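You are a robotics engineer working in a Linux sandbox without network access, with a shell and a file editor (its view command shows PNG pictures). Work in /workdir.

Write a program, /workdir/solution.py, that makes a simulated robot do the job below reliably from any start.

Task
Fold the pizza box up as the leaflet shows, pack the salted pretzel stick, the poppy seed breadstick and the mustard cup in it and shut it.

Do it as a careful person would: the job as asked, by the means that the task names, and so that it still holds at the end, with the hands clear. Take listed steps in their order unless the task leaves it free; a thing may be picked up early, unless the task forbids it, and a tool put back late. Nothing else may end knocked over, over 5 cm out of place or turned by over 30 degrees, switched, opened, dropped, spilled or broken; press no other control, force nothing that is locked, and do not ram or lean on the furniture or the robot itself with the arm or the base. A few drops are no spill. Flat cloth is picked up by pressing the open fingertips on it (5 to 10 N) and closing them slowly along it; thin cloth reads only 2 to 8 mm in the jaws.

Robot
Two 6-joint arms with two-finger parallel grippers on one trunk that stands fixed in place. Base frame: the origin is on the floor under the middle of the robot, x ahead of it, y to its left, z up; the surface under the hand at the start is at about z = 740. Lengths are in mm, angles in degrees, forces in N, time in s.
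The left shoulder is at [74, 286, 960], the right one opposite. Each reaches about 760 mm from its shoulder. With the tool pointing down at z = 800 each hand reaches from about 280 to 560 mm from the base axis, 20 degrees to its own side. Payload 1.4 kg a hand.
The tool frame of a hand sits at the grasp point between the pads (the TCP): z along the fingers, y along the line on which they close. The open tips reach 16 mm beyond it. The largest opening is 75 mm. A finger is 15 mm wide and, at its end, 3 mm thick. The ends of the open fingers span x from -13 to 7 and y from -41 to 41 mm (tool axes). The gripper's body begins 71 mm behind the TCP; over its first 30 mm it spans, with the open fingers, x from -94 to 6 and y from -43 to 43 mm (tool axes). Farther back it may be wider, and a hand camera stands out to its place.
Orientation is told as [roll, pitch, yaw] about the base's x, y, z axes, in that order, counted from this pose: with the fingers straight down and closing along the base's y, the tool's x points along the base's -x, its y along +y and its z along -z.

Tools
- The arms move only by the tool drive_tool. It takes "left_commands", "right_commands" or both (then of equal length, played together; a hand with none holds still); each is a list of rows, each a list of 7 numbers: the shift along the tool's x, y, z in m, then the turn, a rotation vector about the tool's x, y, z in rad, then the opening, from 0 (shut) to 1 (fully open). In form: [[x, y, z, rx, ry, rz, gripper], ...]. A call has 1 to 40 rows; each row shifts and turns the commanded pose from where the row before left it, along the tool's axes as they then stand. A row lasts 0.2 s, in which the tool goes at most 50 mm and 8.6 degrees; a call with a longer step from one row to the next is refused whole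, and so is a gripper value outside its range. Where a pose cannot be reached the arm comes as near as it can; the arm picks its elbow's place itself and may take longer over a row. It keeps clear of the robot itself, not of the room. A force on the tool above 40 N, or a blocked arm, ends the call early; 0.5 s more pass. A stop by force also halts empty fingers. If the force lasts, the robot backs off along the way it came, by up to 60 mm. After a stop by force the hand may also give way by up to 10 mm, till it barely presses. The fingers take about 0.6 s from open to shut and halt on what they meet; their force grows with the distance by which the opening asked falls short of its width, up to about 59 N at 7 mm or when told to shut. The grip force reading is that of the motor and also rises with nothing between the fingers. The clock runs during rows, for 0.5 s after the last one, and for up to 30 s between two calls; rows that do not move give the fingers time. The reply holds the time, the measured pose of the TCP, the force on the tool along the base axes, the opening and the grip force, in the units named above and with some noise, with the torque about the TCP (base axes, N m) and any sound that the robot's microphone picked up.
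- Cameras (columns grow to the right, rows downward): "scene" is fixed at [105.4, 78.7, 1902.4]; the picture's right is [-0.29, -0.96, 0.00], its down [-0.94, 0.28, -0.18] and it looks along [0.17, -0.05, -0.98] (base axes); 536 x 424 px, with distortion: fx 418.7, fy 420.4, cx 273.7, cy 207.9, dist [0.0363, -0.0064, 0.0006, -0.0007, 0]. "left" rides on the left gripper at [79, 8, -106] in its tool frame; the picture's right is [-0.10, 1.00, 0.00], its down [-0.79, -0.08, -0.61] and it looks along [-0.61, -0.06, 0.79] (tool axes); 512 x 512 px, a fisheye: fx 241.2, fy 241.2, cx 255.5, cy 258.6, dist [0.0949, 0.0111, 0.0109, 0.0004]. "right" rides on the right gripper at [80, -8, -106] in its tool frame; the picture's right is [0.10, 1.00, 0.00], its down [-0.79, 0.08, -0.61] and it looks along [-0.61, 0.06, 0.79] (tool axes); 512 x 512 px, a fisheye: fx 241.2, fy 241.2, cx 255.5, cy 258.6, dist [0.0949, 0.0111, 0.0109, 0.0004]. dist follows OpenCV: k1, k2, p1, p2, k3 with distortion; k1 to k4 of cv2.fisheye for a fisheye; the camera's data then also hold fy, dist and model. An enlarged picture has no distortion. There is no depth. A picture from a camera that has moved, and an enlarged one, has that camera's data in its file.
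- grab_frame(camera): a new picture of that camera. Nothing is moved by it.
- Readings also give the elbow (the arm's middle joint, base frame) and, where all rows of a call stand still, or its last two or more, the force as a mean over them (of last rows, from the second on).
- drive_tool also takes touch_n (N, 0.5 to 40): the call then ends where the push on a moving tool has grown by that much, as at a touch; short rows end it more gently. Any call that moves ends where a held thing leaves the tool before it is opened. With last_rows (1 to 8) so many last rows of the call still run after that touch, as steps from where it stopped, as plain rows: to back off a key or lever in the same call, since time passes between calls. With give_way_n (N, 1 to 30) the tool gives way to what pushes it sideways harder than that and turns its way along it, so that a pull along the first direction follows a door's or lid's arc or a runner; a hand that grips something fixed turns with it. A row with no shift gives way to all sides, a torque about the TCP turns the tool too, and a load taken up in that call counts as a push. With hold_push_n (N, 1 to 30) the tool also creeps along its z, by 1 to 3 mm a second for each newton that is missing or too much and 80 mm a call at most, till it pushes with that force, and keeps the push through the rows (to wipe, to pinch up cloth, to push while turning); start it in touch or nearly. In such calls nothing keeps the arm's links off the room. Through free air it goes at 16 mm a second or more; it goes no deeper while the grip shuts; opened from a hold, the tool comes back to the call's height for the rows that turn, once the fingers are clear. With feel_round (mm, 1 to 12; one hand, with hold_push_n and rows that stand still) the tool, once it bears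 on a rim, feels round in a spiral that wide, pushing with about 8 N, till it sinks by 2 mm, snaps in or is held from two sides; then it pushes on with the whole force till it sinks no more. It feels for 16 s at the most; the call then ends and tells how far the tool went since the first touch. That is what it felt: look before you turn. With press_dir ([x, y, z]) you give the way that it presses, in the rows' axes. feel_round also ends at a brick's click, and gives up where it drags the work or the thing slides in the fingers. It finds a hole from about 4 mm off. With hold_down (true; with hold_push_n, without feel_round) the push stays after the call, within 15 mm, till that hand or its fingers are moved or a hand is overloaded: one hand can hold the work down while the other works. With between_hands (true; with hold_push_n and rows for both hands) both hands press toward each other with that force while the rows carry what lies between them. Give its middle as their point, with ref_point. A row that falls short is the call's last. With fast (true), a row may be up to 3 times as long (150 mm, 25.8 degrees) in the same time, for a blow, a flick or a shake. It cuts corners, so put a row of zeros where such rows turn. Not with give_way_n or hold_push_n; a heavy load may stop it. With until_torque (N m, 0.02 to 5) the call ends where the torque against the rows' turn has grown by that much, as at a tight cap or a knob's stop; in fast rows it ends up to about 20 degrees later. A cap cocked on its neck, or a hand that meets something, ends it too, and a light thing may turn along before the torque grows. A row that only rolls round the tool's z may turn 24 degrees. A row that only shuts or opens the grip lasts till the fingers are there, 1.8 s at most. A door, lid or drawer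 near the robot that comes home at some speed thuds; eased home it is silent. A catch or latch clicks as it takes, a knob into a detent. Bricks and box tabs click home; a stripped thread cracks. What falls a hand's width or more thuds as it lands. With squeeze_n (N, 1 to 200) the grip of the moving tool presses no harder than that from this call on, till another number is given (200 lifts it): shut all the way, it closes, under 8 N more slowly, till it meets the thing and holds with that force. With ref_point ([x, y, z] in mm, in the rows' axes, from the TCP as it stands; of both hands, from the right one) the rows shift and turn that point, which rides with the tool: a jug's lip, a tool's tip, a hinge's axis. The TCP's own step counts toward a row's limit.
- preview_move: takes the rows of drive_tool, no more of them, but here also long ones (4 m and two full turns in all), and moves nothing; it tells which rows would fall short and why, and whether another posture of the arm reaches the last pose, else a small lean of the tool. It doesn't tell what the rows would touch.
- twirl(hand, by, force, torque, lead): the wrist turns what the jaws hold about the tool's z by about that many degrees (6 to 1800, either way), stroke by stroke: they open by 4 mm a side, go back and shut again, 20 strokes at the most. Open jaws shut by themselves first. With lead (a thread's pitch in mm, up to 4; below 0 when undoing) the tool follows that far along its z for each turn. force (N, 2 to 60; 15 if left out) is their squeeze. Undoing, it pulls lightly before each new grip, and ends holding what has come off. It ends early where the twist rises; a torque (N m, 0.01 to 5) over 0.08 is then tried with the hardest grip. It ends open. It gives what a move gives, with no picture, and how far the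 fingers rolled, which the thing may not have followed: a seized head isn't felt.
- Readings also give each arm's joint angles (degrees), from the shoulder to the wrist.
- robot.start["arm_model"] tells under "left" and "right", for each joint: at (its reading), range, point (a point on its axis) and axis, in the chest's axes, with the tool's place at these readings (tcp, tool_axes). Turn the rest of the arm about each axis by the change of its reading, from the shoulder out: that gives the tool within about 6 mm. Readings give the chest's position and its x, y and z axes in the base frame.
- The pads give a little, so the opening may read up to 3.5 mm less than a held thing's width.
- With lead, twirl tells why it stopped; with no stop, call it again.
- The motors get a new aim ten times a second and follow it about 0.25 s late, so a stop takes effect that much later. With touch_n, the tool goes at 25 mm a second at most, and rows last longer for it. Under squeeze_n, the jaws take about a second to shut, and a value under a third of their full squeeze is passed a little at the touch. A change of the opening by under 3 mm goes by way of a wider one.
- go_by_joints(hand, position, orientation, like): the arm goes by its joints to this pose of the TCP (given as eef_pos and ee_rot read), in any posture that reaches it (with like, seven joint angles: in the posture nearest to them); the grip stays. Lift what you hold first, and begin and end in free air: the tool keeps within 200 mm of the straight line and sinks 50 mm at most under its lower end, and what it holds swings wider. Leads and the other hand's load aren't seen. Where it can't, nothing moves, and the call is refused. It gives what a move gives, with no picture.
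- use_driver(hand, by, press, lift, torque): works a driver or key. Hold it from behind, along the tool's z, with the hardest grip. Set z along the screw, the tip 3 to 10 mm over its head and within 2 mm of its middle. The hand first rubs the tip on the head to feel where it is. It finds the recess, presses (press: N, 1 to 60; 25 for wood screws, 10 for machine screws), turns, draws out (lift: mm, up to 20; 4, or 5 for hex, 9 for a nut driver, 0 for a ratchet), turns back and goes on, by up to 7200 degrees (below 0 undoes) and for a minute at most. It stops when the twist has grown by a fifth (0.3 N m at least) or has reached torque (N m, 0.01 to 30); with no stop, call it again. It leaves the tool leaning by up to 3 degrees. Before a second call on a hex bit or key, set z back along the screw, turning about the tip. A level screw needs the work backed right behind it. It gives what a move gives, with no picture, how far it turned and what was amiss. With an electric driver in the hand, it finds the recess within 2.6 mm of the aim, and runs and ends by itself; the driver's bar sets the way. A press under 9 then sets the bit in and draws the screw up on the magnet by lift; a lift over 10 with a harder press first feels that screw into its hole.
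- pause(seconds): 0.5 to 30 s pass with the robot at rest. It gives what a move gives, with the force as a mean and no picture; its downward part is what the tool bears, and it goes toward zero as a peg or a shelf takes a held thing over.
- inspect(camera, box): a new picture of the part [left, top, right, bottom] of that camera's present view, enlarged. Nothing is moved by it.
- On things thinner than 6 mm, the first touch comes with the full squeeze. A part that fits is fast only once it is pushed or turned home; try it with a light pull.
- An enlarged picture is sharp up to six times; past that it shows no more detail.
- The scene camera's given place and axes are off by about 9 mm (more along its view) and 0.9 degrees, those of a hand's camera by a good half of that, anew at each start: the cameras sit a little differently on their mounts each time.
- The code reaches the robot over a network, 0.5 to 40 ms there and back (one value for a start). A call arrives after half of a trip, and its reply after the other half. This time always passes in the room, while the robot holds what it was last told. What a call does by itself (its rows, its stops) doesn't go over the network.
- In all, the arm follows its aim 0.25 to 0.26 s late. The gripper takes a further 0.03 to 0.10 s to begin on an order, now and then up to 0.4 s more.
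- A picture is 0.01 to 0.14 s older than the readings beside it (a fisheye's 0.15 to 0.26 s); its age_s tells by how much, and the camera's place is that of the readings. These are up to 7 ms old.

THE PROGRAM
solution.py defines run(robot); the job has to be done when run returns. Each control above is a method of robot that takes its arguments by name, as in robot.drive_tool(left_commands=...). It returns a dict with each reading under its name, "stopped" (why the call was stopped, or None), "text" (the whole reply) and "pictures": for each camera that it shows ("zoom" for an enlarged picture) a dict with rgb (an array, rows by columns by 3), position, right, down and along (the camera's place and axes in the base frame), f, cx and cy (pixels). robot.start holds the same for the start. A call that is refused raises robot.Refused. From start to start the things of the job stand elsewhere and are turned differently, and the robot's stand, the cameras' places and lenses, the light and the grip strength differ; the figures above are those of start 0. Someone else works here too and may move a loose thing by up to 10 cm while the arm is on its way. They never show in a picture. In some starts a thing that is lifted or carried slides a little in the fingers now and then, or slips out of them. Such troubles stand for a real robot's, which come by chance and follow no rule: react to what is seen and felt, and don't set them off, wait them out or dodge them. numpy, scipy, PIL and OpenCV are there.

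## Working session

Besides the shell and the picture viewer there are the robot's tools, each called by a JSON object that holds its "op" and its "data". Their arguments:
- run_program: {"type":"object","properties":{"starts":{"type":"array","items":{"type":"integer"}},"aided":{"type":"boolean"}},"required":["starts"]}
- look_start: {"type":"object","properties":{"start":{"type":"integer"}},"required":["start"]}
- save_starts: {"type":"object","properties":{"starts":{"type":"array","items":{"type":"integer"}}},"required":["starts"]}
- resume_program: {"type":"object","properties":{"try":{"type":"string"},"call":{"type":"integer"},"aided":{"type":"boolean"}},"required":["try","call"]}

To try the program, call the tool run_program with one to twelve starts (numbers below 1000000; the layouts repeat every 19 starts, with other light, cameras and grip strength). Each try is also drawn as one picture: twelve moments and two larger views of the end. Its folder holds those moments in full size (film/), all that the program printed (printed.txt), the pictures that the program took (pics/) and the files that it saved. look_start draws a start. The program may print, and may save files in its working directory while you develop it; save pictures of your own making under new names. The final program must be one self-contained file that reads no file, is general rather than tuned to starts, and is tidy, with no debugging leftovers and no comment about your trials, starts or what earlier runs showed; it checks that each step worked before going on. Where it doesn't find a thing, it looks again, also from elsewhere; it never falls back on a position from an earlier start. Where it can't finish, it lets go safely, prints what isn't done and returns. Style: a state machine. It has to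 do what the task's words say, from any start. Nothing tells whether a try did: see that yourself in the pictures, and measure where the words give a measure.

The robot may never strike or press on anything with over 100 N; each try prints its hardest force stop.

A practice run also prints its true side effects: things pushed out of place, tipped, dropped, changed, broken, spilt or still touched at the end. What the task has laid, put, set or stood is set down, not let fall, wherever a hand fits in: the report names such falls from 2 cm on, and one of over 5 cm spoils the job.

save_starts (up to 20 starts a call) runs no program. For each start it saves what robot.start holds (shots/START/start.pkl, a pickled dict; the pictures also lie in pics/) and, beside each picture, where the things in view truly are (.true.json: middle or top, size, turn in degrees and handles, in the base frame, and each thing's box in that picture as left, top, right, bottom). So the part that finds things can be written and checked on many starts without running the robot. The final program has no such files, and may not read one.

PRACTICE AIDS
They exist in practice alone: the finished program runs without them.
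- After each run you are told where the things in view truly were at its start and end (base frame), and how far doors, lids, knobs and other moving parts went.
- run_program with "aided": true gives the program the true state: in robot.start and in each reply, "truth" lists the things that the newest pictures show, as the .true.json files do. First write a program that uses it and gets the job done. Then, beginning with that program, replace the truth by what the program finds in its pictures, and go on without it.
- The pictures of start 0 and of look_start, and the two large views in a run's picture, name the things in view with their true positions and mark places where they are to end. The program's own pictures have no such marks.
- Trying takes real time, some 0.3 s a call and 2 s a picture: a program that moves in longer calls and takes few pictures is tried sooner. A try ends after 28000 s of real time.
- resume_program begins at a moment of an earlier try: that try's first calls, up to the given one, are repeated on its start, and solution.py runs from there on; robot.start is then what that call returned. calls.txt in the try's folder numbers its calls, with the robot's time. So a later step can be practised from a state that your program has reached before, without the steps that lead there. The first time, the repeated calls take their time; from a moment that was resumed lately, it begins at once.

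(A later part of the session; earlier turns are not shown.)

```bash
cd /workdir && cat src/e_survey.py src/f_things.py
```

```text
# ---------------------------------------------------------------- calibration and free table

# Joint offsets, sag, the shoulder's shift and turn, the camera's shift and turn.
CAL_SPREAD = np.repeat([2, 3, .05, .2, 8, 1, 6, .5], [5, 1, 2, 2, 3, 3, 3, 3])
FINGERTIP_FRAME = [135, 150, 375, 390]


def find_fingertips(view):
    """Pixels of the two open fingertips in an enlarged picture with card behind them."""
    colour = view.image[:290] @ vec(1, 0, -1)
    count, labels = cv2.connectedComponents(np.uint8(colour < .55 * np.median(colour)))
    tips = []
    for number in range(1, count):
        rows, columns = np.nonzero(labels == number)
        if len(rows) > 900 and rows[-1] == len(colour) - 1 and rows[0] > 60:
            tips.append((columns[rows <= rows[20]].mean(), rows[:20].mean()))
    return np.array(sorted(tips))


def sighting_weight(sighting):
    """Matrix that turns a miss in a sighted camera's place and turn into standard deviations."""
    box, view, _ = sighting
    edges = find_edges(view, expected_edges(view, box), 3)
    J = np.array([edge_misses(view.moved(step), box, edges) - edge_misses(view, box, edges) for step in np.eye(6)])
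    covariance = np.linalg.inv(J @ J.T + 1e-4 * np.eye(6)) + np.diag(np.repeat([.5, .12], 3) ** 2)
    return np.linalg.inv(np.linalg.cholesky(covariance))


def calibrate(box, shots, fingertips):
    """Fits both arms to the camera places that the blank gave; returns the blank, the fits and each shot's miss.

    shots holds each arm's (joint readings, sighting), fingertips its (enlarged view, pixels, opening).
    """
    weights = np.array([sighting_weight(sighting) for arm in shots for _, sighting in shots[arm]])

    def cals(x):
        return [(arm, arm.cal + change) for arm, change in zip(shots, x[3:].reshape(len(shots), -1))]

    def camera_misses(x):
        guess, rows = box.moved(x[:3]), []
        for arm, cal in cals(x):
            for q, (blank, view, _) in shots[arm]:
                p, R = arm.camera(cal, *true_pose(arm.hand, cal, q))
                rows.append(np.r_[guess.world(blank.local(view.p)) - p, turn_of(guess.axes @ blank.axes.T @ view.R @ R.T)])
        return np.einsum('nij,nj->ni', weights, rows)

    def misses(x):
        rows = [camera_misses(x)]
        for arm, cal in cals(x):
            view, pixels, width = fingertips[arm]
            view.p, view.R = arm.camera(cal, ZERO, np.eye(3))
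            rows.append((view.pixels(vec(4.5, 0, 15.3) + np.outer((-1, 1), Y) * (width / 2 + 2.2)) - pixels) / .7)
        return np.concatenate(rows, axis=None)

    spread = np.r_[30, 30, 8, np.tile(CAL_SPREAD, len(shots))]
    unknowns = np.zeros(len(spread))
    for scale in (30, 3):
        unknowns = settle(misses, (2 * scale) ** 2, unknowns, spread, scale)
    return box.moved(unknowns[:3]), cals(unknowns), np.linalg.norm(camera_misses(unknowns), axis=1)


class Table:
    """How much free table there is around each place; the air before its near edge counts as free."""

    CELL, CORNER = 5, vec(0, -700)

    def __init__(self, blank, sightings):
        grid = np.moveaxis(np.mgrid[0:900:self.CELL, -700:700:self.CELL, TABLE:TABLE + 1][..., 0], 0, -1)
        free = cv2.dilate(np.uint8(panel_at(blank.local(grid)) >= 0), np.ones((5, 5), np.uint8)) > 0
        for box, view, _ in sightings:
            free |= sample(view.table, view.pixels(box.world(blank.local(grid)))) > .9
        edge = (free[:, 80:-80].mean(1) > .7).argmax()
        free[:edge + 2] = True
        self.edge = edge * self.CELL
        self.room = cv2.distanceTransform(cv2.medianBlur(np.uint8(free), 3), cv2.DIST_L2, 3).T * self.CELL

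    def spot(self, box, x, y, yaw):
        """The box standing clear of everything, as near as may be to a pose that is told for a lid on the left."""
        wish = Box(*box.unmirrored(x, y, yaw), box.angles)
        rim = box.place(RIM, RIM_PANEL)[::3]
        rim = rim[rim[:, 2] < 60]
        rim = np.vstack([rim, [vec(u, rim[:, 1].min() - 22, 0) for u in (-10, 15, 40)]])
        shifts = np.array(list(product(range(-40, 41, 4), range(-100, 101, 5), [0])), float)
        choices = []
        for swing in range(-12, 13, 3):
            points = wish.moved(swing * Z).world(rim) + shifts[:, None]
            crowding = np.maximum(16 - sample(self.room, (points[..., :2] - self.CORNER) / self.CELL), 0)
            overhang = np.maximum(self.edge + 45 - x - shifts[:, 0], 0)
            cost = (crowding ** 2).sum(1) / 40 + overhang + shifts ** 2 @ vec(15, 30, 1) ** -2 + (swing / 6) ** 2
            choices.append((cost.min(), *shifts[cost.argmin(), :2], swing))
        return wish.moved(min(choices)[1:])


# ---------------------------------------------------------------- the things to pack

# Place across the tray, size, grip force, and the side of the table on which to look first.
Thing = namedtuple('Thing', 'name u length width squeeze side')
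PRETZEL = Thing('salted pretzel stick', 50, 150, 37, 4, -1)
POPPY = Thing('poppy seed breadstick', 1, 150, 37, 4, -1)
CUP = Thing('mustard cup', -55, 53, 53, 8, 1)
THINGS = PRETZEL, POPPY, CUP
BOARD = 12

# Middle of a thing's foot, and the way in which it is longest.
Find = namedtuple('Find', 'foot axis')
# A held thing, the goals for taking it and setting it down, and the box that these were planned for.
Load = namedtuple('Load', 'thing pick place box')


def in_tray(box, points):
    return abs(box.local(points)[..., :2]).max(-1) < 92


def well_placed(thing, find, box):
    """Whether a thing lies in the tray with room left for the other things, the wings and the flap."""
    ends = box.local(find.foot + np.outer((-.5, .5), find.axis) * (thing.length - thing.width))
    return (abs(ends[:, :2] - (thing.u, 2)) < (12, 72)).all()


def plan_grasp(arm, thing, find, box):
    """Goals for taking a thing and for setting it down in the tray, with the fingers as upright as the reach allows."""
    axis = arm.outward(find.foot) if thing is CUP else find.axis
    headings = (rz(20 * arm.side * box.lid_side) @ X, X) if thing is CUP else (Y, -Y)
    leans = sorted(product(range(-35, 36, 5), range(-15, 16, 3)), key=lambda lean: abs(lean[0]) + 3 * abs(lean[1]))

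    def on(foot, heading, along, across):
        R = axes(-Z, -heading) @ ry(-along) @ rx(across)
        depth = 10 - (thing.width / 2 + 11) * abs(sind(across)) - 4 * abs(sind(along))
        return Goal(foot + 14.5 * Z - R @ vec(-1, 0, TIP - depth), R, 0, step=10)

    def room(goal):
        return min(arm.aim(raised(goal, lift))[1] for lift in (0, 80))

    for lean, sense in product(leans, (1, -1)):
        pick = on(find.foot, sense * axis, *lean)
        if room(pick) > 3:
            place = max((on(box.world(vec(thing.u, 2, 3)), box.axes @ heading, *lean) for heading in headings), key=room)
            if room(place) > 3:
                return pick, place
    raise GiveUp(f'the {thing.name} is out of reach')


def outside(thing, yaw):
    """Map, in cells of 2 mm, of the distance outside a thing's outline."""
    along, across, _ = np.tensordot(rz(-yaw), np.mgrid[-90:91:2, -90:91:2, 0:1][..., 0], 1)
    return np.hypot(np.maximum(abs(along) - (thing.length - thing.width) / 2, 0), across) - thing.width / 2


def mean_over(layer, cells):
    return cv2.filter2D(np.float32(layer), -1, np.float32(cells / cells.sum()), borderType=cv2.BORDER_CONSTANT)


def morphed(layer, how, size):
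    return cv2.morphologyEx(np.float32(layer), how, cv2.getStructuringElement(cv2.MORPH_ELLIPSE, (size, size)))


def rate_stick(view, pixels, thing, seen, on_card):
    """For each heading, a map of how much each place looks like the middle of this stick."""
    brown = seen * sample(view.redness - .5 * np.clip(view.yellowness, .3, .9) > .12, pixels)
    brown = morphed(morphed(brown, cv2.MORPH_OPEN, 2), cv2.MORPH_CLOSE, 11)
    light = np.where(seen, np.log(sample(view.image[..., 0], pixels) + 15), 6)
    bright = seen * (morphed(light, cv2.MORPH_TOPHAT, 25) > .25)
    golden = sample(view.card * np.clip((view.redness + view.yellowness - .35) / .3, 0, 1), pixels)
    crust = np.maximum(brown, golden * np.where(on_card, bright * (thing is POPPY), seen)) + .15 * ~seen
    for yaw in range(0, 180, 2):
        distance = outside(thing, yaw)
        kind = (mean_over(brown, distance < -3) > .3) == (thing is PRETZEL)
        yield yaw, kind * (mean_over(crust, distance < 0) - mean_over(crust, abs(distance - 4) < 4))


def rate_cup(view, pixels, thing, seen, _):
    """A map of how much each place looks like the middle of a white label in a yellow ring."""
    yellow = seen * sample(view.yellowness - 3 * abs(view.redness - .05) > .25, pixels)
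    white = seen * sample((abs(view.redness) < .2) & (abs(view.yellowness) < .4), pixels)
    distance = outside(thing, 0)
    ring, label = abs(distance + 2.5) < 2, distance < -5
    yield 0, np.minimum(mean_over(morphed(yellow, cv2.MORPH_DILATE, 3), ring), mean_over(white, label))


def find_thing(view, thing, box):
    """Where a view shows a thing on the table, on the board or in the tray; None if it does not."""
    height = (30 if thing is CUP else 14) * Z
    grid = np.moveaxis(np.mgrid[-340:340:2, -340:340:2, 0:1][..., 0], 0, -1) + vec(*view.p[:2], TABLE + 6) + height
    pixels, share = view.pixels(grid), first_hit(box, box.local(view.p), box.local(grid))
    on_card = in_tray(box, grid) & (share > 1)
    beside_box = (morphed(np.isfinite(share), cv2.MORPH_DILATE, 9) == 0) & (grid[..., 0] > 120)
    seen = (sample(view.seen, pixels) > .9) & (on_card | beside_box)
    rates = (rate_cup if thing is CUP else rate_stick)(view, pixels, thing, seen, on_card)
    score, cell, yaw = max((rate.max(), np.unravel_index(rate.argmax(), rate.shape), yaw) for yaw, rate in rates)
    SCORES.append(score)
    if score < (.5 if on_card[cell] else .6):
        return None
    on_table = mean_over(sample(view.table, pixels), abs(outside(thing, yaw) - 8) < 4)[cell] > .5
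    level = TABLE + (3 if on_card[cell] else 0 if on_table else BOARD)
    ray = grid[cell] - view.p
    return Find(view.p + ray * (level + height[2] - view.p[2]) / ray[2] - height, rz(yaw) @ X)


SCORES = []
```

```bash
cd /workdir && sed -n 1,290p src/g_hands.py
```

```text
# ---------------------------------------------------------------- handwork

# Poses from which a hand sights the blank: the fingertips' x, their way toward the hand's own side and their
# height, the lean of the fingers in these first two directions, and the camera's bearing.
SURVEY = [(390, 60, 160, 0, -.2, 0), (290, 60, 260, .3, -.4, 0), (300, 40, 100, .1, -.3, -40),
          (340, 30, 110, -.15, -1, 0), (440, 60, 110, .35, -.3, 10), (380, 100, 110, .05, .55, 0),
          (390, 110, 130, .1, .25, 60), (450, 130, 100, 0, -.35, 90), (290, 110, 100, -.1, -.1, 90),
          (350, 170, 240, .2, -.4, 130)]
# The way of the finger that rolls the inner wall down: its v and z, the opening, the tilt, and its force in v and z.
ROLL = [(-65, 79, 53, 43, 3, 0), (-60, 69, 51, 31, 2.5, -1.5), (-58, 58, 49, 18, 1.5, -4), (-58, 50, 48, 9, 0, -8),
        (-61, 42, 46, 6, -2, -10), (-66, 33, 40, 4, -3, -9), (-73, 25, 32, 2, -2, -6), (-81, 19, 23, 0, -1, -4),
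        (-80, 12, 24, 0, 0, -4), (-80, 7, 24, 0, 0, -4)]
LOOKOUTS = [(340, 420), (260, 330), (420, 520), (440, 300), (260, 560)]


def between(first, last, step):
    """Evenly spaced values after the first and up to the last."""
    return np.linspace(first, last, int(abs(last - first) / step) + 2)[1:]


def on_front_wall(box, opening=0, lift=0, press=0, **how):
    return box.goal(vec(5, -98, 22 + lift), .4 * X - Z, -X, opening, force=-Z * press, **how)


class Hands(Body):
    """The single looks, holds and folds that the job is made of."""

    def __init__(self, robot):
        super().__init__(robot)
        self.box = self.table = self.front = self.rear = None
        self.unsure = {}
        self.holding = {}
        self.pressing = []

    # Looking

    def picture(self, camera, cast=(0, 0)):
        return View(self.ask('grab_frame', camera=camera)['pictures'][camera], cast)

    def view(self, arm):
        view, pose = self.picture(arm.hand, arm.cast), arm.pose()
        view.p, view.R = arm.camera(arm.cal, *pose)
        view.hide_hand(*pose, arm.width)
        return view

    def go(self, goals):
        """Takes arms through free air to these goals and lets them come to rest."""
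        self.move({arm: [arm.within_reach(goal)._replace(step=FREE)] * 3 for arm, goal in goals.items()})

    def free_arms(self):
        return [arm for arm in self.arms.values() if arm not in self.holding]

    def park(self, *arms):
        self.go({arm: Goal(vec(230, arm.side * 480, 1030), axes(-Z, rz(arm.side * 30) @ -X), OPEN) for arm in arms})

    def sight_from(self, arm, poses):
        frame, shots = Box(0, np.clip(self.box.world(40 * Y)[1], -60, 60), 90 - 90 * arm.side), []
        casts = []
        for *point, ahead, aside, bearing in poses:
            self.go({arm: frame.goal(point, vec(ahead, aside, -1), rz(-bearing) @ -X, 0)})
            view = self.view(arm)
            shots.append((arm.q, sight_blank(view, self.box, 90, 12)))
            casts.append(arm.cast + colour_cast(view, self.box))
            arm.cast = np.median(casts, axis=0)
        return [(q, sighting) for q, sighting in shots if sighting.agreement > .65]

    def sight_fingertips(self, arm):
        for v in sorted((0, 60, 240), key=lambda v: abs(self.box.world(v * Y)[1] - 100 * arm.side)):
            self.go({arm: self.box.goal(vec(-50, v, 55), -Z, -X, OPEN)})
            view = View(self.ask('inspect', camera=arm.hand, box=FINGERTIP_FRAME)['pictures']['zoom'])
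            pixels = find_fingertips(view)
            if len(pixels) == 2:
                return view, pixels, arm.width
        raise Upset(f'the {arm.hand} fingertips are not in sight')

    def look(self, *arms):
        """Brings the box's pose and the creases last worked on up to date."""
        box = track(self.box, [self.view(arm) for arm in arms], self.unsure)
        if not box:
            raise Lost('the box is not in sight')
        self.box, self.unsure = box, {}

    def look_over_box(self):
        box = self.box
        u = np.clip(box.pose[0], 330, 420) - box.pose[0]
        goals = {self.front: box.goal(vec(u, -140, 160), vec(0, .25, -1), -X, 0),
                 self.rear: box.goal(vec(u, 140, 160), vec(0, -.25, -1), -X, 0)}
        if box.angles['back wall'] > 12:
            goals[self.rear] = box.goal(vec(u + 40, 230, 300), vec(.1, -.3, -1), -X, 0)
        goals = {arm: goal for arm, goal in goals.items() if arm not in self.holding}
        self.go(goals)
        self.look(*goals)

    def expect(self, name, angle, lowest, highest):
        """Notes the angle at which a crease should come to rest, and the range in which to look for it."""
        self.box = self.box.folded({name: angle})
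        self.unsure[name] = np.arange(lowest, highest + 1, 6.0)

    # Holding

    def hold(self, arm, point, fingers, force, bias=ZERO, slack=10):
        """Presses the shut fingertips on a point of the box."""
        def above(lift, **how):
            return self.box.goal(point + lift * Z, fingers, -X, 0, **how)

        fingers = arm.within_reach(above(75)).R[:, 2] @ self.box.axes
        self.move({arm: [above(75, step=FREE), above(7, step=20), above(0, step=2), above(0, force=-Z * force),
                         above(0, force=bias - Z * force)]})
        if abs(arm.lag()[2]) > slack:
            raise Upset(f'the {arm.hand} hand did not land where it should')
        self.pressing.append(arm)

    def release(self, arm, way=75 * Z):
        self.pressing = [other for other in self.pressing if other is not arm]
        eased = arm.goal._replace(p=arm.pose()[0], force=ZERO, step=20)
        self.move({arm: [eased, eased._replace(p=eased.p + way)]})

    def grip(self, arm, goal, thickness=3):
        """Goes to a goal with open fingers and shuts them on card."""
        closing = [goal._replace(opening=thickness + (goal.opening - thickness) * share) for share in (.55, .22, .06)]
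        self.move({arm: [goal._replace(step=16), *closing] + [goal._replace(opening=0)] * 2}, squeeze_n=200)
        if not thickness * .3 < arm.width < thickness + 6:
            raise Upset(f'the {arm.hand} hand missed the card')

    def drag(self, spot):
        """Slides the flat blank toward a spot under a fingertip of each hand; they go further since they slip."""
        ways = {}
        for arm, v in (self.front, -60), (self.rear, 240):
            point = vec(np.clip(380 - self.box.world(v * Y)[0], -60, 60), v, 3)
            self.hold(arm, point, .1 * X - Z, 7)
            way = spot.world(point) - self.box.world(point)
            pulling = arm.goal._replace(force=way / (norm(way) + 10) * 3.5 - 7 * Z)
            ways[arm] = [pulling, pulling._replace(p=pulling.p + 1.15 * way, step=norm(way) / 12 + .1)]
        self.move(ways)
        self.box = spot
        for arm in ways:
            self.release(arm)

    def carry(self, side, spot):
        """Slides the box to a spot by one of its side walls."""
        def on_wall(box, opening, lift=0, **how):
            hinge, up, _ = box.folded({side: 85}).hinge(side, -45)
            return box.goal(hinge + up * 24 + lift * Z, -up, -Y, opening, **how)

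        self.park(self.rear)
        self.move({self.front: [on_wall(self.box, 45, 60, step=FREE)]})
        self.grip(self.front, on_wall(self.box, 45))
        self.box = spot
        self.move({self.front: [on_wall(spot, 0, step=12)]})
        self.move({self.front: [on_wall(spot, 45)] * 2 + [on_wall(spot, 45, 60)]})

    def take_box(self):
        """Grips the finished front wall."""
        if self.front not in self.holding:
            self.look_over_box()
            self.park(self.rear)
            self.move({self.front: [on_front_wall(self.box, 50, 80, step=FREE)]})
            self.grip(self.front, on_front_wall(self.box, 50), 10)
            self.holding[self.front] = 'box'

    def swing_box(self, spot):
        """Takes the held box to a spot, tipped on the way so that its lid passes over everything."""
        tip = np.interp(self.box.angles['back wall'], (0, 40), (35, 20))
        way = [on_front_wall(box.tipped(tip), lift=3) for box in (self.box, spot)]
        if self.box.near(spot, 8):
            way = []
        self.move({self.front: way + [on_front_wall(spot), on_front_wall(spot, press=5)]})
        self.box = spot

    def leave_box(self):
        self.holding.clear()
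        self.move({self.front: [self.front.goal._replace(force=ZERO, opening=40)] * 2})
        self.release(self.front)

    # Side walls and ears

    def pinch_up(self, side):
        """Starts a flat side wall: one finger pins the base while the other lifts the wall's edge."""
        box, arm = self.box, self.front
        hinge, out, _ = box.folded({side: 0}).hinge(side, -55)
        edge, push = hinge + out * WALL - 1.5 * Z, -17 * Z - 5.5 * out

        def fingers(tilt):
            return out * sind(tilt) - Z * cosd(tilt)

        def at_edge(gap, lift, **how):
            return box.goal(edge + out * gap + lift * Z, fingers(-4), -Y, OPEN, out, **how)

        def pinning(span, tilt, width, lift=0, **how):
            return box.goal(edge - out * span + (3 + lift) * Z, fingers(tilt), -Y, width, -out, **how)

        self.expect(side, 10, 0, 30)
        self.move({arm: [at_edge(6, 60, step=FREE), at_edge(6, 8, step=20), at_edge(6, 0, step=2.7, force=-1.5 * Z),
                         *[at_edge(0, 0, step=3, force=-2 * Z - 4 * out)] * 2, pinning(76, -3.5, OPEN, force=push)]})
        self.move({arm: [pinning(76, -3.5, 73, force=push, opening=0)] * 4}, squeeze_n=14)
        span, way = arm.width + 2, []
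        for angle in np.linspace(4, 30, 8):
            x, z = arm.width + WALL * (cosd(angle) - 1), WALL * sind(angle) - 3
            way.append(pinning(span, atand(z, x), np.hypot(x, z), force=push + out * angle / 12, opening=0))
        if arm.width > 45:
            self.move({arm: way})
            self.wait(2)
        self.move({arm: [pinning(span, 20, OPEN), pinning(span, 20, OPEN, 10), pinning(span, 0, OPEN, 60)]})

    def sweep_over(self, side, lean):
        """Hooks one finger under a started side wall and folds it far over, so that it stays upright."""
        box, arm, start = self.box, self.front, self.box.angles[side]
        hinge, out, _ = box.folded({side: 0}).hinge(side, -45)

        def behind(angle, radius=WALL, gap=0, lift=0, along=0, across=0, **how):
            _, up, inward = box.folded({side: angle}).hinge(side)
            tilt = np.interp(angle, (50, 100), (-12, 0))
            depth = np.interp(angle, (35, 60, 85, 105), (min(20, WALL * sind(start) - 1), 18, 18, 0))
            return box.goal(hinge + up * radius - inward * 1.5 + out * gap + lift * Z,
                            out * sind(tilt) - Z * cosd(tilt) + Y * lean, -Y, 50, out, depth,
                            inward * across - up * along, **how)

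        self.expect(side, 80, 0, 96)
        self.move({arm: [behind(start, gap=6, lift=45, step=FREE), behind(start, gap=6, lift=6, step=12),
                         behind(start, gap=6, step=3), behind(start, along=4.5, step=3)]})
        self.move({arm: [behind(a, along=np.interp(a, (25, 70), (4.5, 0)),
                                across=min(.27 * (a - start), np.interp(a, (50, 75), (5.5, 5))))
                         for a in between(start, 82, 7)]})
        self.move({arm: [behind(a, np.interp(a, (85, 105), (WALL, 40.5)), across=np.interp(a, (90, 135), (5, 7.5)))
                         for a in np.linspace(92, 135, 7)]})
        self.wait(7)
        self.move({arm: [behind(a, 41.5) for a in (130, 115, 100, 85, 70)] + [behind(70, lift=40)]})

    def crease_ear(self, arm, ear):
        """Pushes an ear far over; the push grows where the finger lags."""
        box, start = self.box, max(0, self.box.angles[ear])
        side, end = (1 if 'far' in ear else -1), (1 if 'back' in ear else -1)
        furthest, extra = 145 + 10 * end, 0.0

        def behind(angle, gap=7, lift=0, push=0, **how):
            hinge, along, inward = box.folded({ear: angle}).hinge(ear, side * 128)
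            camera = -X - Y * end * (side < 0) * np.interp(angle, (20, 100), (1.2, 0))
            return box.goal(hinge + along * 41 - inward * gap + lift * Z, vec(.15 * (side > 0), -end * .2, -1), camera, 0,
                            force=inward * push, **how)

        self.expect(ear, 90, 0, 120)
        self.move({arm: [behind(start, 24, 45, step=FREE), behind(start, 24, step=15), behind(start)]})
        for stage in np.array_split(between(start, furthest, 14), 3):
            for _ in range(4):
                self.move({arm: [behind(a, push=min(1.1, (a - start) / 10) + extra) for a in stage]})
                stage = stage[-1:]
                if box.axes @ box.folded({ear: stage[0]}).hinge(ear)[2] @ arm.lag() < 8:
                    break
                extra += .8
        self.wait(4.5 + 1.5 * end)
        self.move({arm: [behind(a) for a in between(furthest, 85, 20)] + [behind(70, lift=45)]})

    # Front wall

    def crease_front_wall(self):
        """Starts the front crease by tipping the tray up while the front wall is held down."""
        box, arm = self.box, self.rear
        hinge, up, _ = box.folded({'near side': 88}).hinge('near side', 55)

        def on_wall(tip, opening=0, lift=0, **how):
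            return box.tipped(tip).goal(hinge + up * 24 + lift * Z, rx(-30) @ -up, Y, opening, **how)

        self.expect('front wall', 19, 0, 42)
        self.hold(self.front, vec(-5, -124, 3), vec(.05, .75, -1), 18)
        self.move({arm: [on_wall(0, 45, 70, step=FREE)]})
        self.grip(arm, on_wall(0, 45))
        self.move({arm: [on_wall(tip, force=3 * Z) for tip in np.linspace(4, 38, 7)]})
        self.wait(6)
        self.move({arm: [on_wall(28), on_wall(20)]})
        self.release(self.front, -120 * self.front.goal.R[:, 2])
        self.move({arm: [on_wall(tip) for tip in (14, 8, 4, 0, 0)] + [on_wall(0, 45)] * 2 + [on_wall(0, 45, 70)]})

    def curl_front_wall(self):
        """Forks the started front wall up, grips the inner wall and creases the wall's top."""
        box, arm, start = self.box, self.front, self.box.angles['front wall']

        def inner_wall(angle, curl):
            return box.folded({'front wall': angle, 'wall top': curl * .94, 'inner wall': curl * .06}).hinge('inner wall')

        def fork(angle, gap=0, lift=0, **how):
            hinge, out, inward = inner_wall(angle, 0)
            force = inward * min(2.6, (angle - start) * .1) - out * np.interp(angle, (20, 50), (2.5, 0))
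            return box.goal(hinge + out * 50.4 - inward * 1.5 - Y * gap + lift * Z, rx(min(90 - angle, 40)) @ -Z + .1 * X,
                            -X, 36, -Y, 22, force * (gap == 0), **how)

        def gripping(angle, curl, push=0, opening=0, back=0):
            hinge, out, _ = inner_wall(angle, curl)
            return box.goal(hinge + out * (back - 6.5), .1 * X - out, -X, opening, force=rx(-angle) @ Z * push, step=12)

        self.expect('front wall', 35, 6, 60)
```

```bash
cd /workdir && sed -n 291,540p src/g_hands.py
```

```text
        self.expect('wall top', 58, 0, 78)
        self.move({arm: [fork(start, 45, 45, step=FREE), fork(start, 14, step=12), fork(start, step=4),
                         *map(fork, between(start, 52, 6))]})
        closing = (24, 30), (14, 20), (12, 10), *[(12, 0)] * 3, *[(0, 0)] * 3
        self.move({arm: [gripping(52, 6, 2.4, opening, back) for opening, back in closing]}, squeeze_n=200)
        if arm.width < 1:
            raise Upset('the fingers missed the inner wall')
        self.move({arm: [gripping(angle, 12, 2) for angle in (60, 68, 76, 84, 88)]})
        self.wait(3)
        for angle, curl in (60, 50), (35, 85), (22, 106):
            self.move({arm: [gripping(angle, curl, -4.5)]})
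        self.wait(6)
        self.move({arm: [gripping(30, 90, -2), gripping(40, 68), *[gripping(40, 68, 0, 40)] * 2,
                         gripping(40, 68, 0, 40, 75)]})

    def roll_inner_wall(self):
        """One finger keeps the front wall upright while the other rolls the inner wall down over the ears."""
        box, arm, start, trim = self.box, self.front, self.box.angles['front wall'], 0.0

        def outside(angle, push=0, back=0, lift=0, **how):
            hinge, up, inward = box.folded({'front wall': angle}).hinge('front wall')
            return box.goal(hinge + up * 41 - inward * 1.5 + rx(53) @ Z * back + lift * Z, rx(53) @ -Z, -X, OPEN, -Y,
                            force=inward * push, **how)

        self.expect('front wall', 89, 35, 95)
        self.expect('wall top', 90, 54, 90)
        self.expect('inner wall', 89, 5, 113)
        self.move({arm: [outside(start, back=100, lift=50, step=FREE), outside(start - 9, back=80),
                         outside(start - 9, step=12)] + [outside(a, (a - start) * .06) for a in np.linspace(start, 80, 7)]})
        for goal in [outside(88, 3.2)] + [box.goal(vec(0, v, z), rx(tilt) @ -Z, -X, opening, Y, force=vec(0, *force), step=9)
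                                          for v, z, opening, tilt, *force in ROLL]:
            for _ in range(3):
                self.move({arm: [goal._replace(force=goal.force + box.axes[:, 1] * trim)]})
                lag = arm.lag() @ box.axes[:, 1]
                trim = np.clip(trim + .12 * lag, -2, 2)
                if abs(lag) < 2:
                    break

    def seat_tabs(self):
        """With the fingers astride the double wall: squeezes it, pulls its foot to the slots and presses it home."""
        box, arm = self.box, self.front

        def astride(z, opening, **how):
            return box.goal(vec(0, -98, z), -Z, -X, opening, **how)

        self.move({arm: [box.goal(vec(0, -103, 11), -Z, -X, width, -Y, opening=0) for width in (16, 10, 10, 10, 10)]},
                  squeeze_n=200)
        self.wait(2)
        self.move({arm: [astride(11, 25)] * 2 + [astride(4, opening) for opening in (25, 25, 12, 0, 0, 0)]})
        self.move({arm: [astride(4, 0, force=-6 * Y)]})
        self.move({arm: [box.goal(vec(0, -93, 6), -Z, -X, opening, Y, force=-7 * Y) for opening in (20, 30, 30, 30)]})
        self.move({arm: [astride(8, 30), astride(75, 30)]})
        self.hold(arm, vec(0, -96, 55), -Z, 20)
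        self.wait(5)
        self.release(arm, 50 * Z)

    # Back wall and lid

    def crease_back_wall(self):
        """Takes the flap of the tipped box and raises the lid while the tray is laid flat."""
        box, front, rear, start = self.box, self.front, self.rear, self.box.angles['back wall']

        def on_flap(tip, angle, opening=0, back=0, push=0, **how):
            state = box.tipped(tip).folded({'back wall': angle})
            hinge, out, inward = state.hinge('lid', -30)
            return state.goal(hinge + out * (168 + back), -out, -X, opening, force=inward * push, **how)

        def together(first, last, push):
            stages = np.linspace(first, last, 9)[1:]
            self.move({front: [on_front_wall(box.tipped(tip), press=5) for tip, _ in stages],
                       rear: [on_flap(*stage, push=push) for stage in stages]})

        self.move({rear: [on_flap(box.tip, start, OPEN, 95, step=FREE)]})
        self.grip(rear, on_flap(box.tip, start, OPEN))
        self.expect('back wall', 40, 0, 60)
        together((box.tip, start), (0, 65), 1)
        self.move({rear: [on_flap(0, angle, push=1) for angle in (72, 79, 86, 91)]})
        self.wait(6)
        together((0, 91), (24, 42), 0)
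        self.box = self.box.tipped(24)
        self.move({rear: [on_flap(24, 42, OPEN)] * 2 + [on_flap(24, 42, OPEN, 95)]})

    def on_wing(self, wing, angle, opening=0, back=0, **how):
        hinge, out, _ = self.box.folded({wing: angle}).hinge(wing, 308)
        up = self.box.hinge('lid')[1]
        return self.box.goal(hinge + out * 33 + up * back, -up, -out, opening, **how)

    def look_along_lid(self):
        hinge, up, inward = self.box.hinge('flap')
        self.go({self.rear: self.box.goal(hinge + up * 70 + X * 50, -up - .15 * inward, inward - X, OPEN)})
        self.look(self.rear)

    def crease_wing(self, wing):
        arm, start = self.rear, self.box.angles[wing]
        self.move({arm: [self.on_wing(wing, start, 60, 100, step=FREE)]})
        self.grip(arm, self.on_wing(wing, start, 60))
        self.expect(wing, 88, 0, 108)
        self.move({arm: [self.on_wing(wing, angle) for angle in between(start, 154, 7)]})
        self.wait(7)
        if arm.width > 1 and norm(arm.lag()) < 12:
            del self.unsure[wing]
        self.move({arm: [self.on_wing(wing, angle) for angle in (135, 120, 105, 90)]
                   + [self.on_wing(wing, 90, 25)] * 2 + [self.on_wing(wing, 90, 25, 100)]})

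    def crease_flap(self):
        box, arm, start = self.box, self.rear, self.box.angles['flap']

        def on_flap(angle, opening=0, back=0, push=0, **how):
            state = box.folded({'flap': angle, 'back wall': min(box.angles['back wall'], 158 - angle)})
            hinge, out, _ = state.hinge('flap')
            return state.goal(hinge + out * (16 + back), .6 * X - out, -X, opening,
                              force=-state.hinge('lid')[2] * push, **how)

        self.move({arm: [on_flap(start, OPEN, 70, step=FREE)]})
        self.grip(arm, on_flap(start, OPEN))
        self.expect('flap', 70, 0, 96)
        self.move({arm: [on_flap(angle, push=.9) for angle in between(start, 120, 7)]})
        self.wait(7)
        self.move({arm: [on_flap(angle) for angle in (105, 90, 72)] + [on_flap(72, 25)] * 2 + [on_flap(72, 25, 60)]})

    # Packing

    def spot_thing(self, arm, thing):
        return find_thing(self.view(arm), thing, self.box)

    def seek(self, thing):
        """Looks for a thing from above: on its own side of the table, in the tray, and on the other side."""
        own, other = (self.arms[hand] for hand in HANDS[::thing.side])
        places = [(arm, vec(x, arm.side * y, 1000)) for arm in (own, other) for x, y in LOOKOUTS]
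        places.insert(2, (own, self.box.world(vec(0, -20, 170))))
        for arm, place in places:
            self.go({arm: Goal(place, axes(-Z, -X), OPEN)})
            find = self.spot_thing(arm, thing)
            if find:
                return arm, find
        raise Upset(f'the {thing.name} is not in sight')

    def pick_up(self, arm, find, thing):
        """Closes in on a thing until two looks agree on its place, and lifts it."""
        pick = plan_grasp(arm, thing, find, self.box)[0]
        self.go({arm: raised(pick, 150, opening=OPEN)})
        for lift in 90, 60, 90, 60, 90, 60:
            self.go({arm: raised(pick, lift, opening=OPEN)})
            before, find = find, self.spot_thing(arm, thing)
            if not find:
                return
            pick, place = plan_grasp(arm, thing, find, self.box)
            if lift < 90 and norm(find.foot - before.foot) < 10:
                break
        opening = thing.width + (10 if in_tray(self.box, find.foot) else 22)
        self.move({arm: [raised(pick, 45, opening=opening), pick._replace(opening=opening)]})
        self.move({arm: [pick] * 3}, squeeze_n=thing.squeeze)
        if thing.width - 14 < arm.width < thing.width + 5:
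            self.holding[arm] = Load(thing, pick, place, self.box)
            self.move({arm: [raised(pick, 30, step=8), raised(pick, 70, step=20)]})
        else:
            self.open_and_rise(arm, pick, opening)

    def open_and_rise(self, arm, goal, opening):
        self.holding.pop(arm, None)
        self.move({arm: [goal._replace(opening=opening)] * 3})
        self.move({arm: [raised(goal, 80, opening=opening, step=15), raised(goal, 90, opening=OPEN)]}, squeeze_n=200)

    def pass_over_lid(self, arm, goal):
        """Goes to a goal at its height or, where the lid is in the way, over the lid."""
        start = arm.goal
        height = max(start.p[2], goal.p[2])
        if max(self.box.local(start.p)[1], self.box.local(goal.p)[1]) > 150:
            height = self.box.world(self.box.place(RIM, RIM_PANEL))[:, 2].max() + 50
        way = [raised(start, height - start.p[2], step=25), raised(goal, height - goal.p[2], step=FREE)]
        self.move({arm: [*map(arm.within_reach, way), goal._replace(step=25)]})

    def put_down(self, arm):
        """Sets the held thing down at its place in the tray; tells whether it lies there."""
        thing, _, place, planned = self.holding[arm]

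        def over_place(lift, **how):
            p, R = self.box.world(planned.local(place.p)), self.box.axes @ planned.axes.T @ place.R
            return Goal(p + lift * Z, R, 0, **how)

        self.pass_over_lid(arm, over_place(80))
        self.wait(.5)
        self.look(arm)
        self.move({arm: [over_place(80), over_place(20, step=15), over_place(0, step=5)]})
        held = arm.width > thing.width / 2
        self.open_and_rise(arm, over_place(0), thing.width + 10)
        find = self.spot_thing(arm, thing)
        return held and (not find or well_placed(thing, find, self.box))

    # Shutting

    def lower_lid(self):
        """Pushes the lid over till its wings are inside the side walls; the rear hand stays on it."""
        box, arm = self.box, self.rear
        start = min(145, box.angles['back wall'] + box.angles['lid'])

        def behind(angle, gap=0, back=0, **how):
            wall = np.interp(angle, (start, 90 + np.clip(1.8 * box.angles['lid'], 0, 65)), (box.angles['back wall'], 90))
            hinge, out, inward = box.folded({'back wall': wall, 'lid': angle - wall}).hinge('lid')
            radius = np.interp(angle, (70, 110, 155), (165, 140, 115))
            push = min((angle - start) * .02, 1) + np.interp(angle, (92, 112, 140, 155), (0, .8, 1.1, .9))
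            return box.goal(hinge + out * (radius + back) - inward * (4 + gap),
                            rx(np.interp(angle, (30, 90, 150), (18, 40, 50))) @ -Y + .4 * X, -X, 0,
                            force=push * (inward - .4 * out), **how)

        self.hold(self.front, vec(0, -97, 56), rx(42) @ -Z, 15, 3 * Y, slack=5)
        self.move({arm: [box.goal(vec(0, 330, 260), rx(50) @ -Y + .5 * X, -X, 0, step=FREE),
                         behind(start, 25, 70, step=FREE), behind(start, 25, step=20), behind(start)]})
        self.expect('back wall', 90, 24, 90)
        self.expect('lid', 66, 0, 90)
        for stage in np.array_split(between(start, 155, 6), (180 - start) // 25):
            self.move({arm: [behind(angle) for angle in stage]})
            if norm(arm.lag()) > 25:
                raise Upset('the lid does not follow')
        self.release(self.front, -60 * self.front.goal.R[:, 2])

    def tuck_flap(self):
        """Takes the lid's front edge between the fingers, bends the flap inside the front wall and presses the lid shut."""
        box, front, rear = self.box, self.front, self.rear
        start = box.angles['lid'], box.angles['flap']

        def astride(lid, flap, back=0, slack=0, lift=0, **how):
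            state = box.folded({'back wall': 90, 'lid': lid, 'flap': flap})
            (_, out, down), (hinge, along, inward) = state.hinge('lid'), state.hinge('flap')
            upper, lower = hinge - out * 26 - down * 1.5, hinge + along * 27 - inward * 1.5
            fingers, force = rx(-90) @ unit(upper - lower), down * .5 - out * (flap - start[1]) * .105
            return box.goal((upper + lower) / 2 - fingers * back - Y * lift, fingers, -X, norm(upper - lower) + slack,
                            force=force * (back == 0), **how)

        self.move({front: [astride(*start, 60, 15, 60), astride(*start, 50, 15), astride(*start, 8, 10, step=12),
                           astride(*start, step=4)]})
        self.release(rear, 25 * Z)
        self.hold(rear, vec(0, 96, 57), vec(.1, -.5, -1), 9)
        for stage in ((67, 80), (68, 92)), ((69, 100), (70, 106)), ((74, 106), (78, 106)), ((80, 106), (82, 104)):
            self.move({front: [astride(*angles) for angles in stage]})
        self.expect('back wall', 88, 76, 88)
        self.expect('lid', 92, 32, 98)
        self.expect('flap', 87, 15, 93)
        self.move({front: [box.goal(vec(0, -97, 55), rx(tilt) @ -Z, -X, 32, -Y, force=-Z * press)
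                           for tilt, press in ((40, 1), (20, 2), (0, 4), (0, 10))]})
        self.wait(8)
        self.release(front)
        self.release(rear)
```

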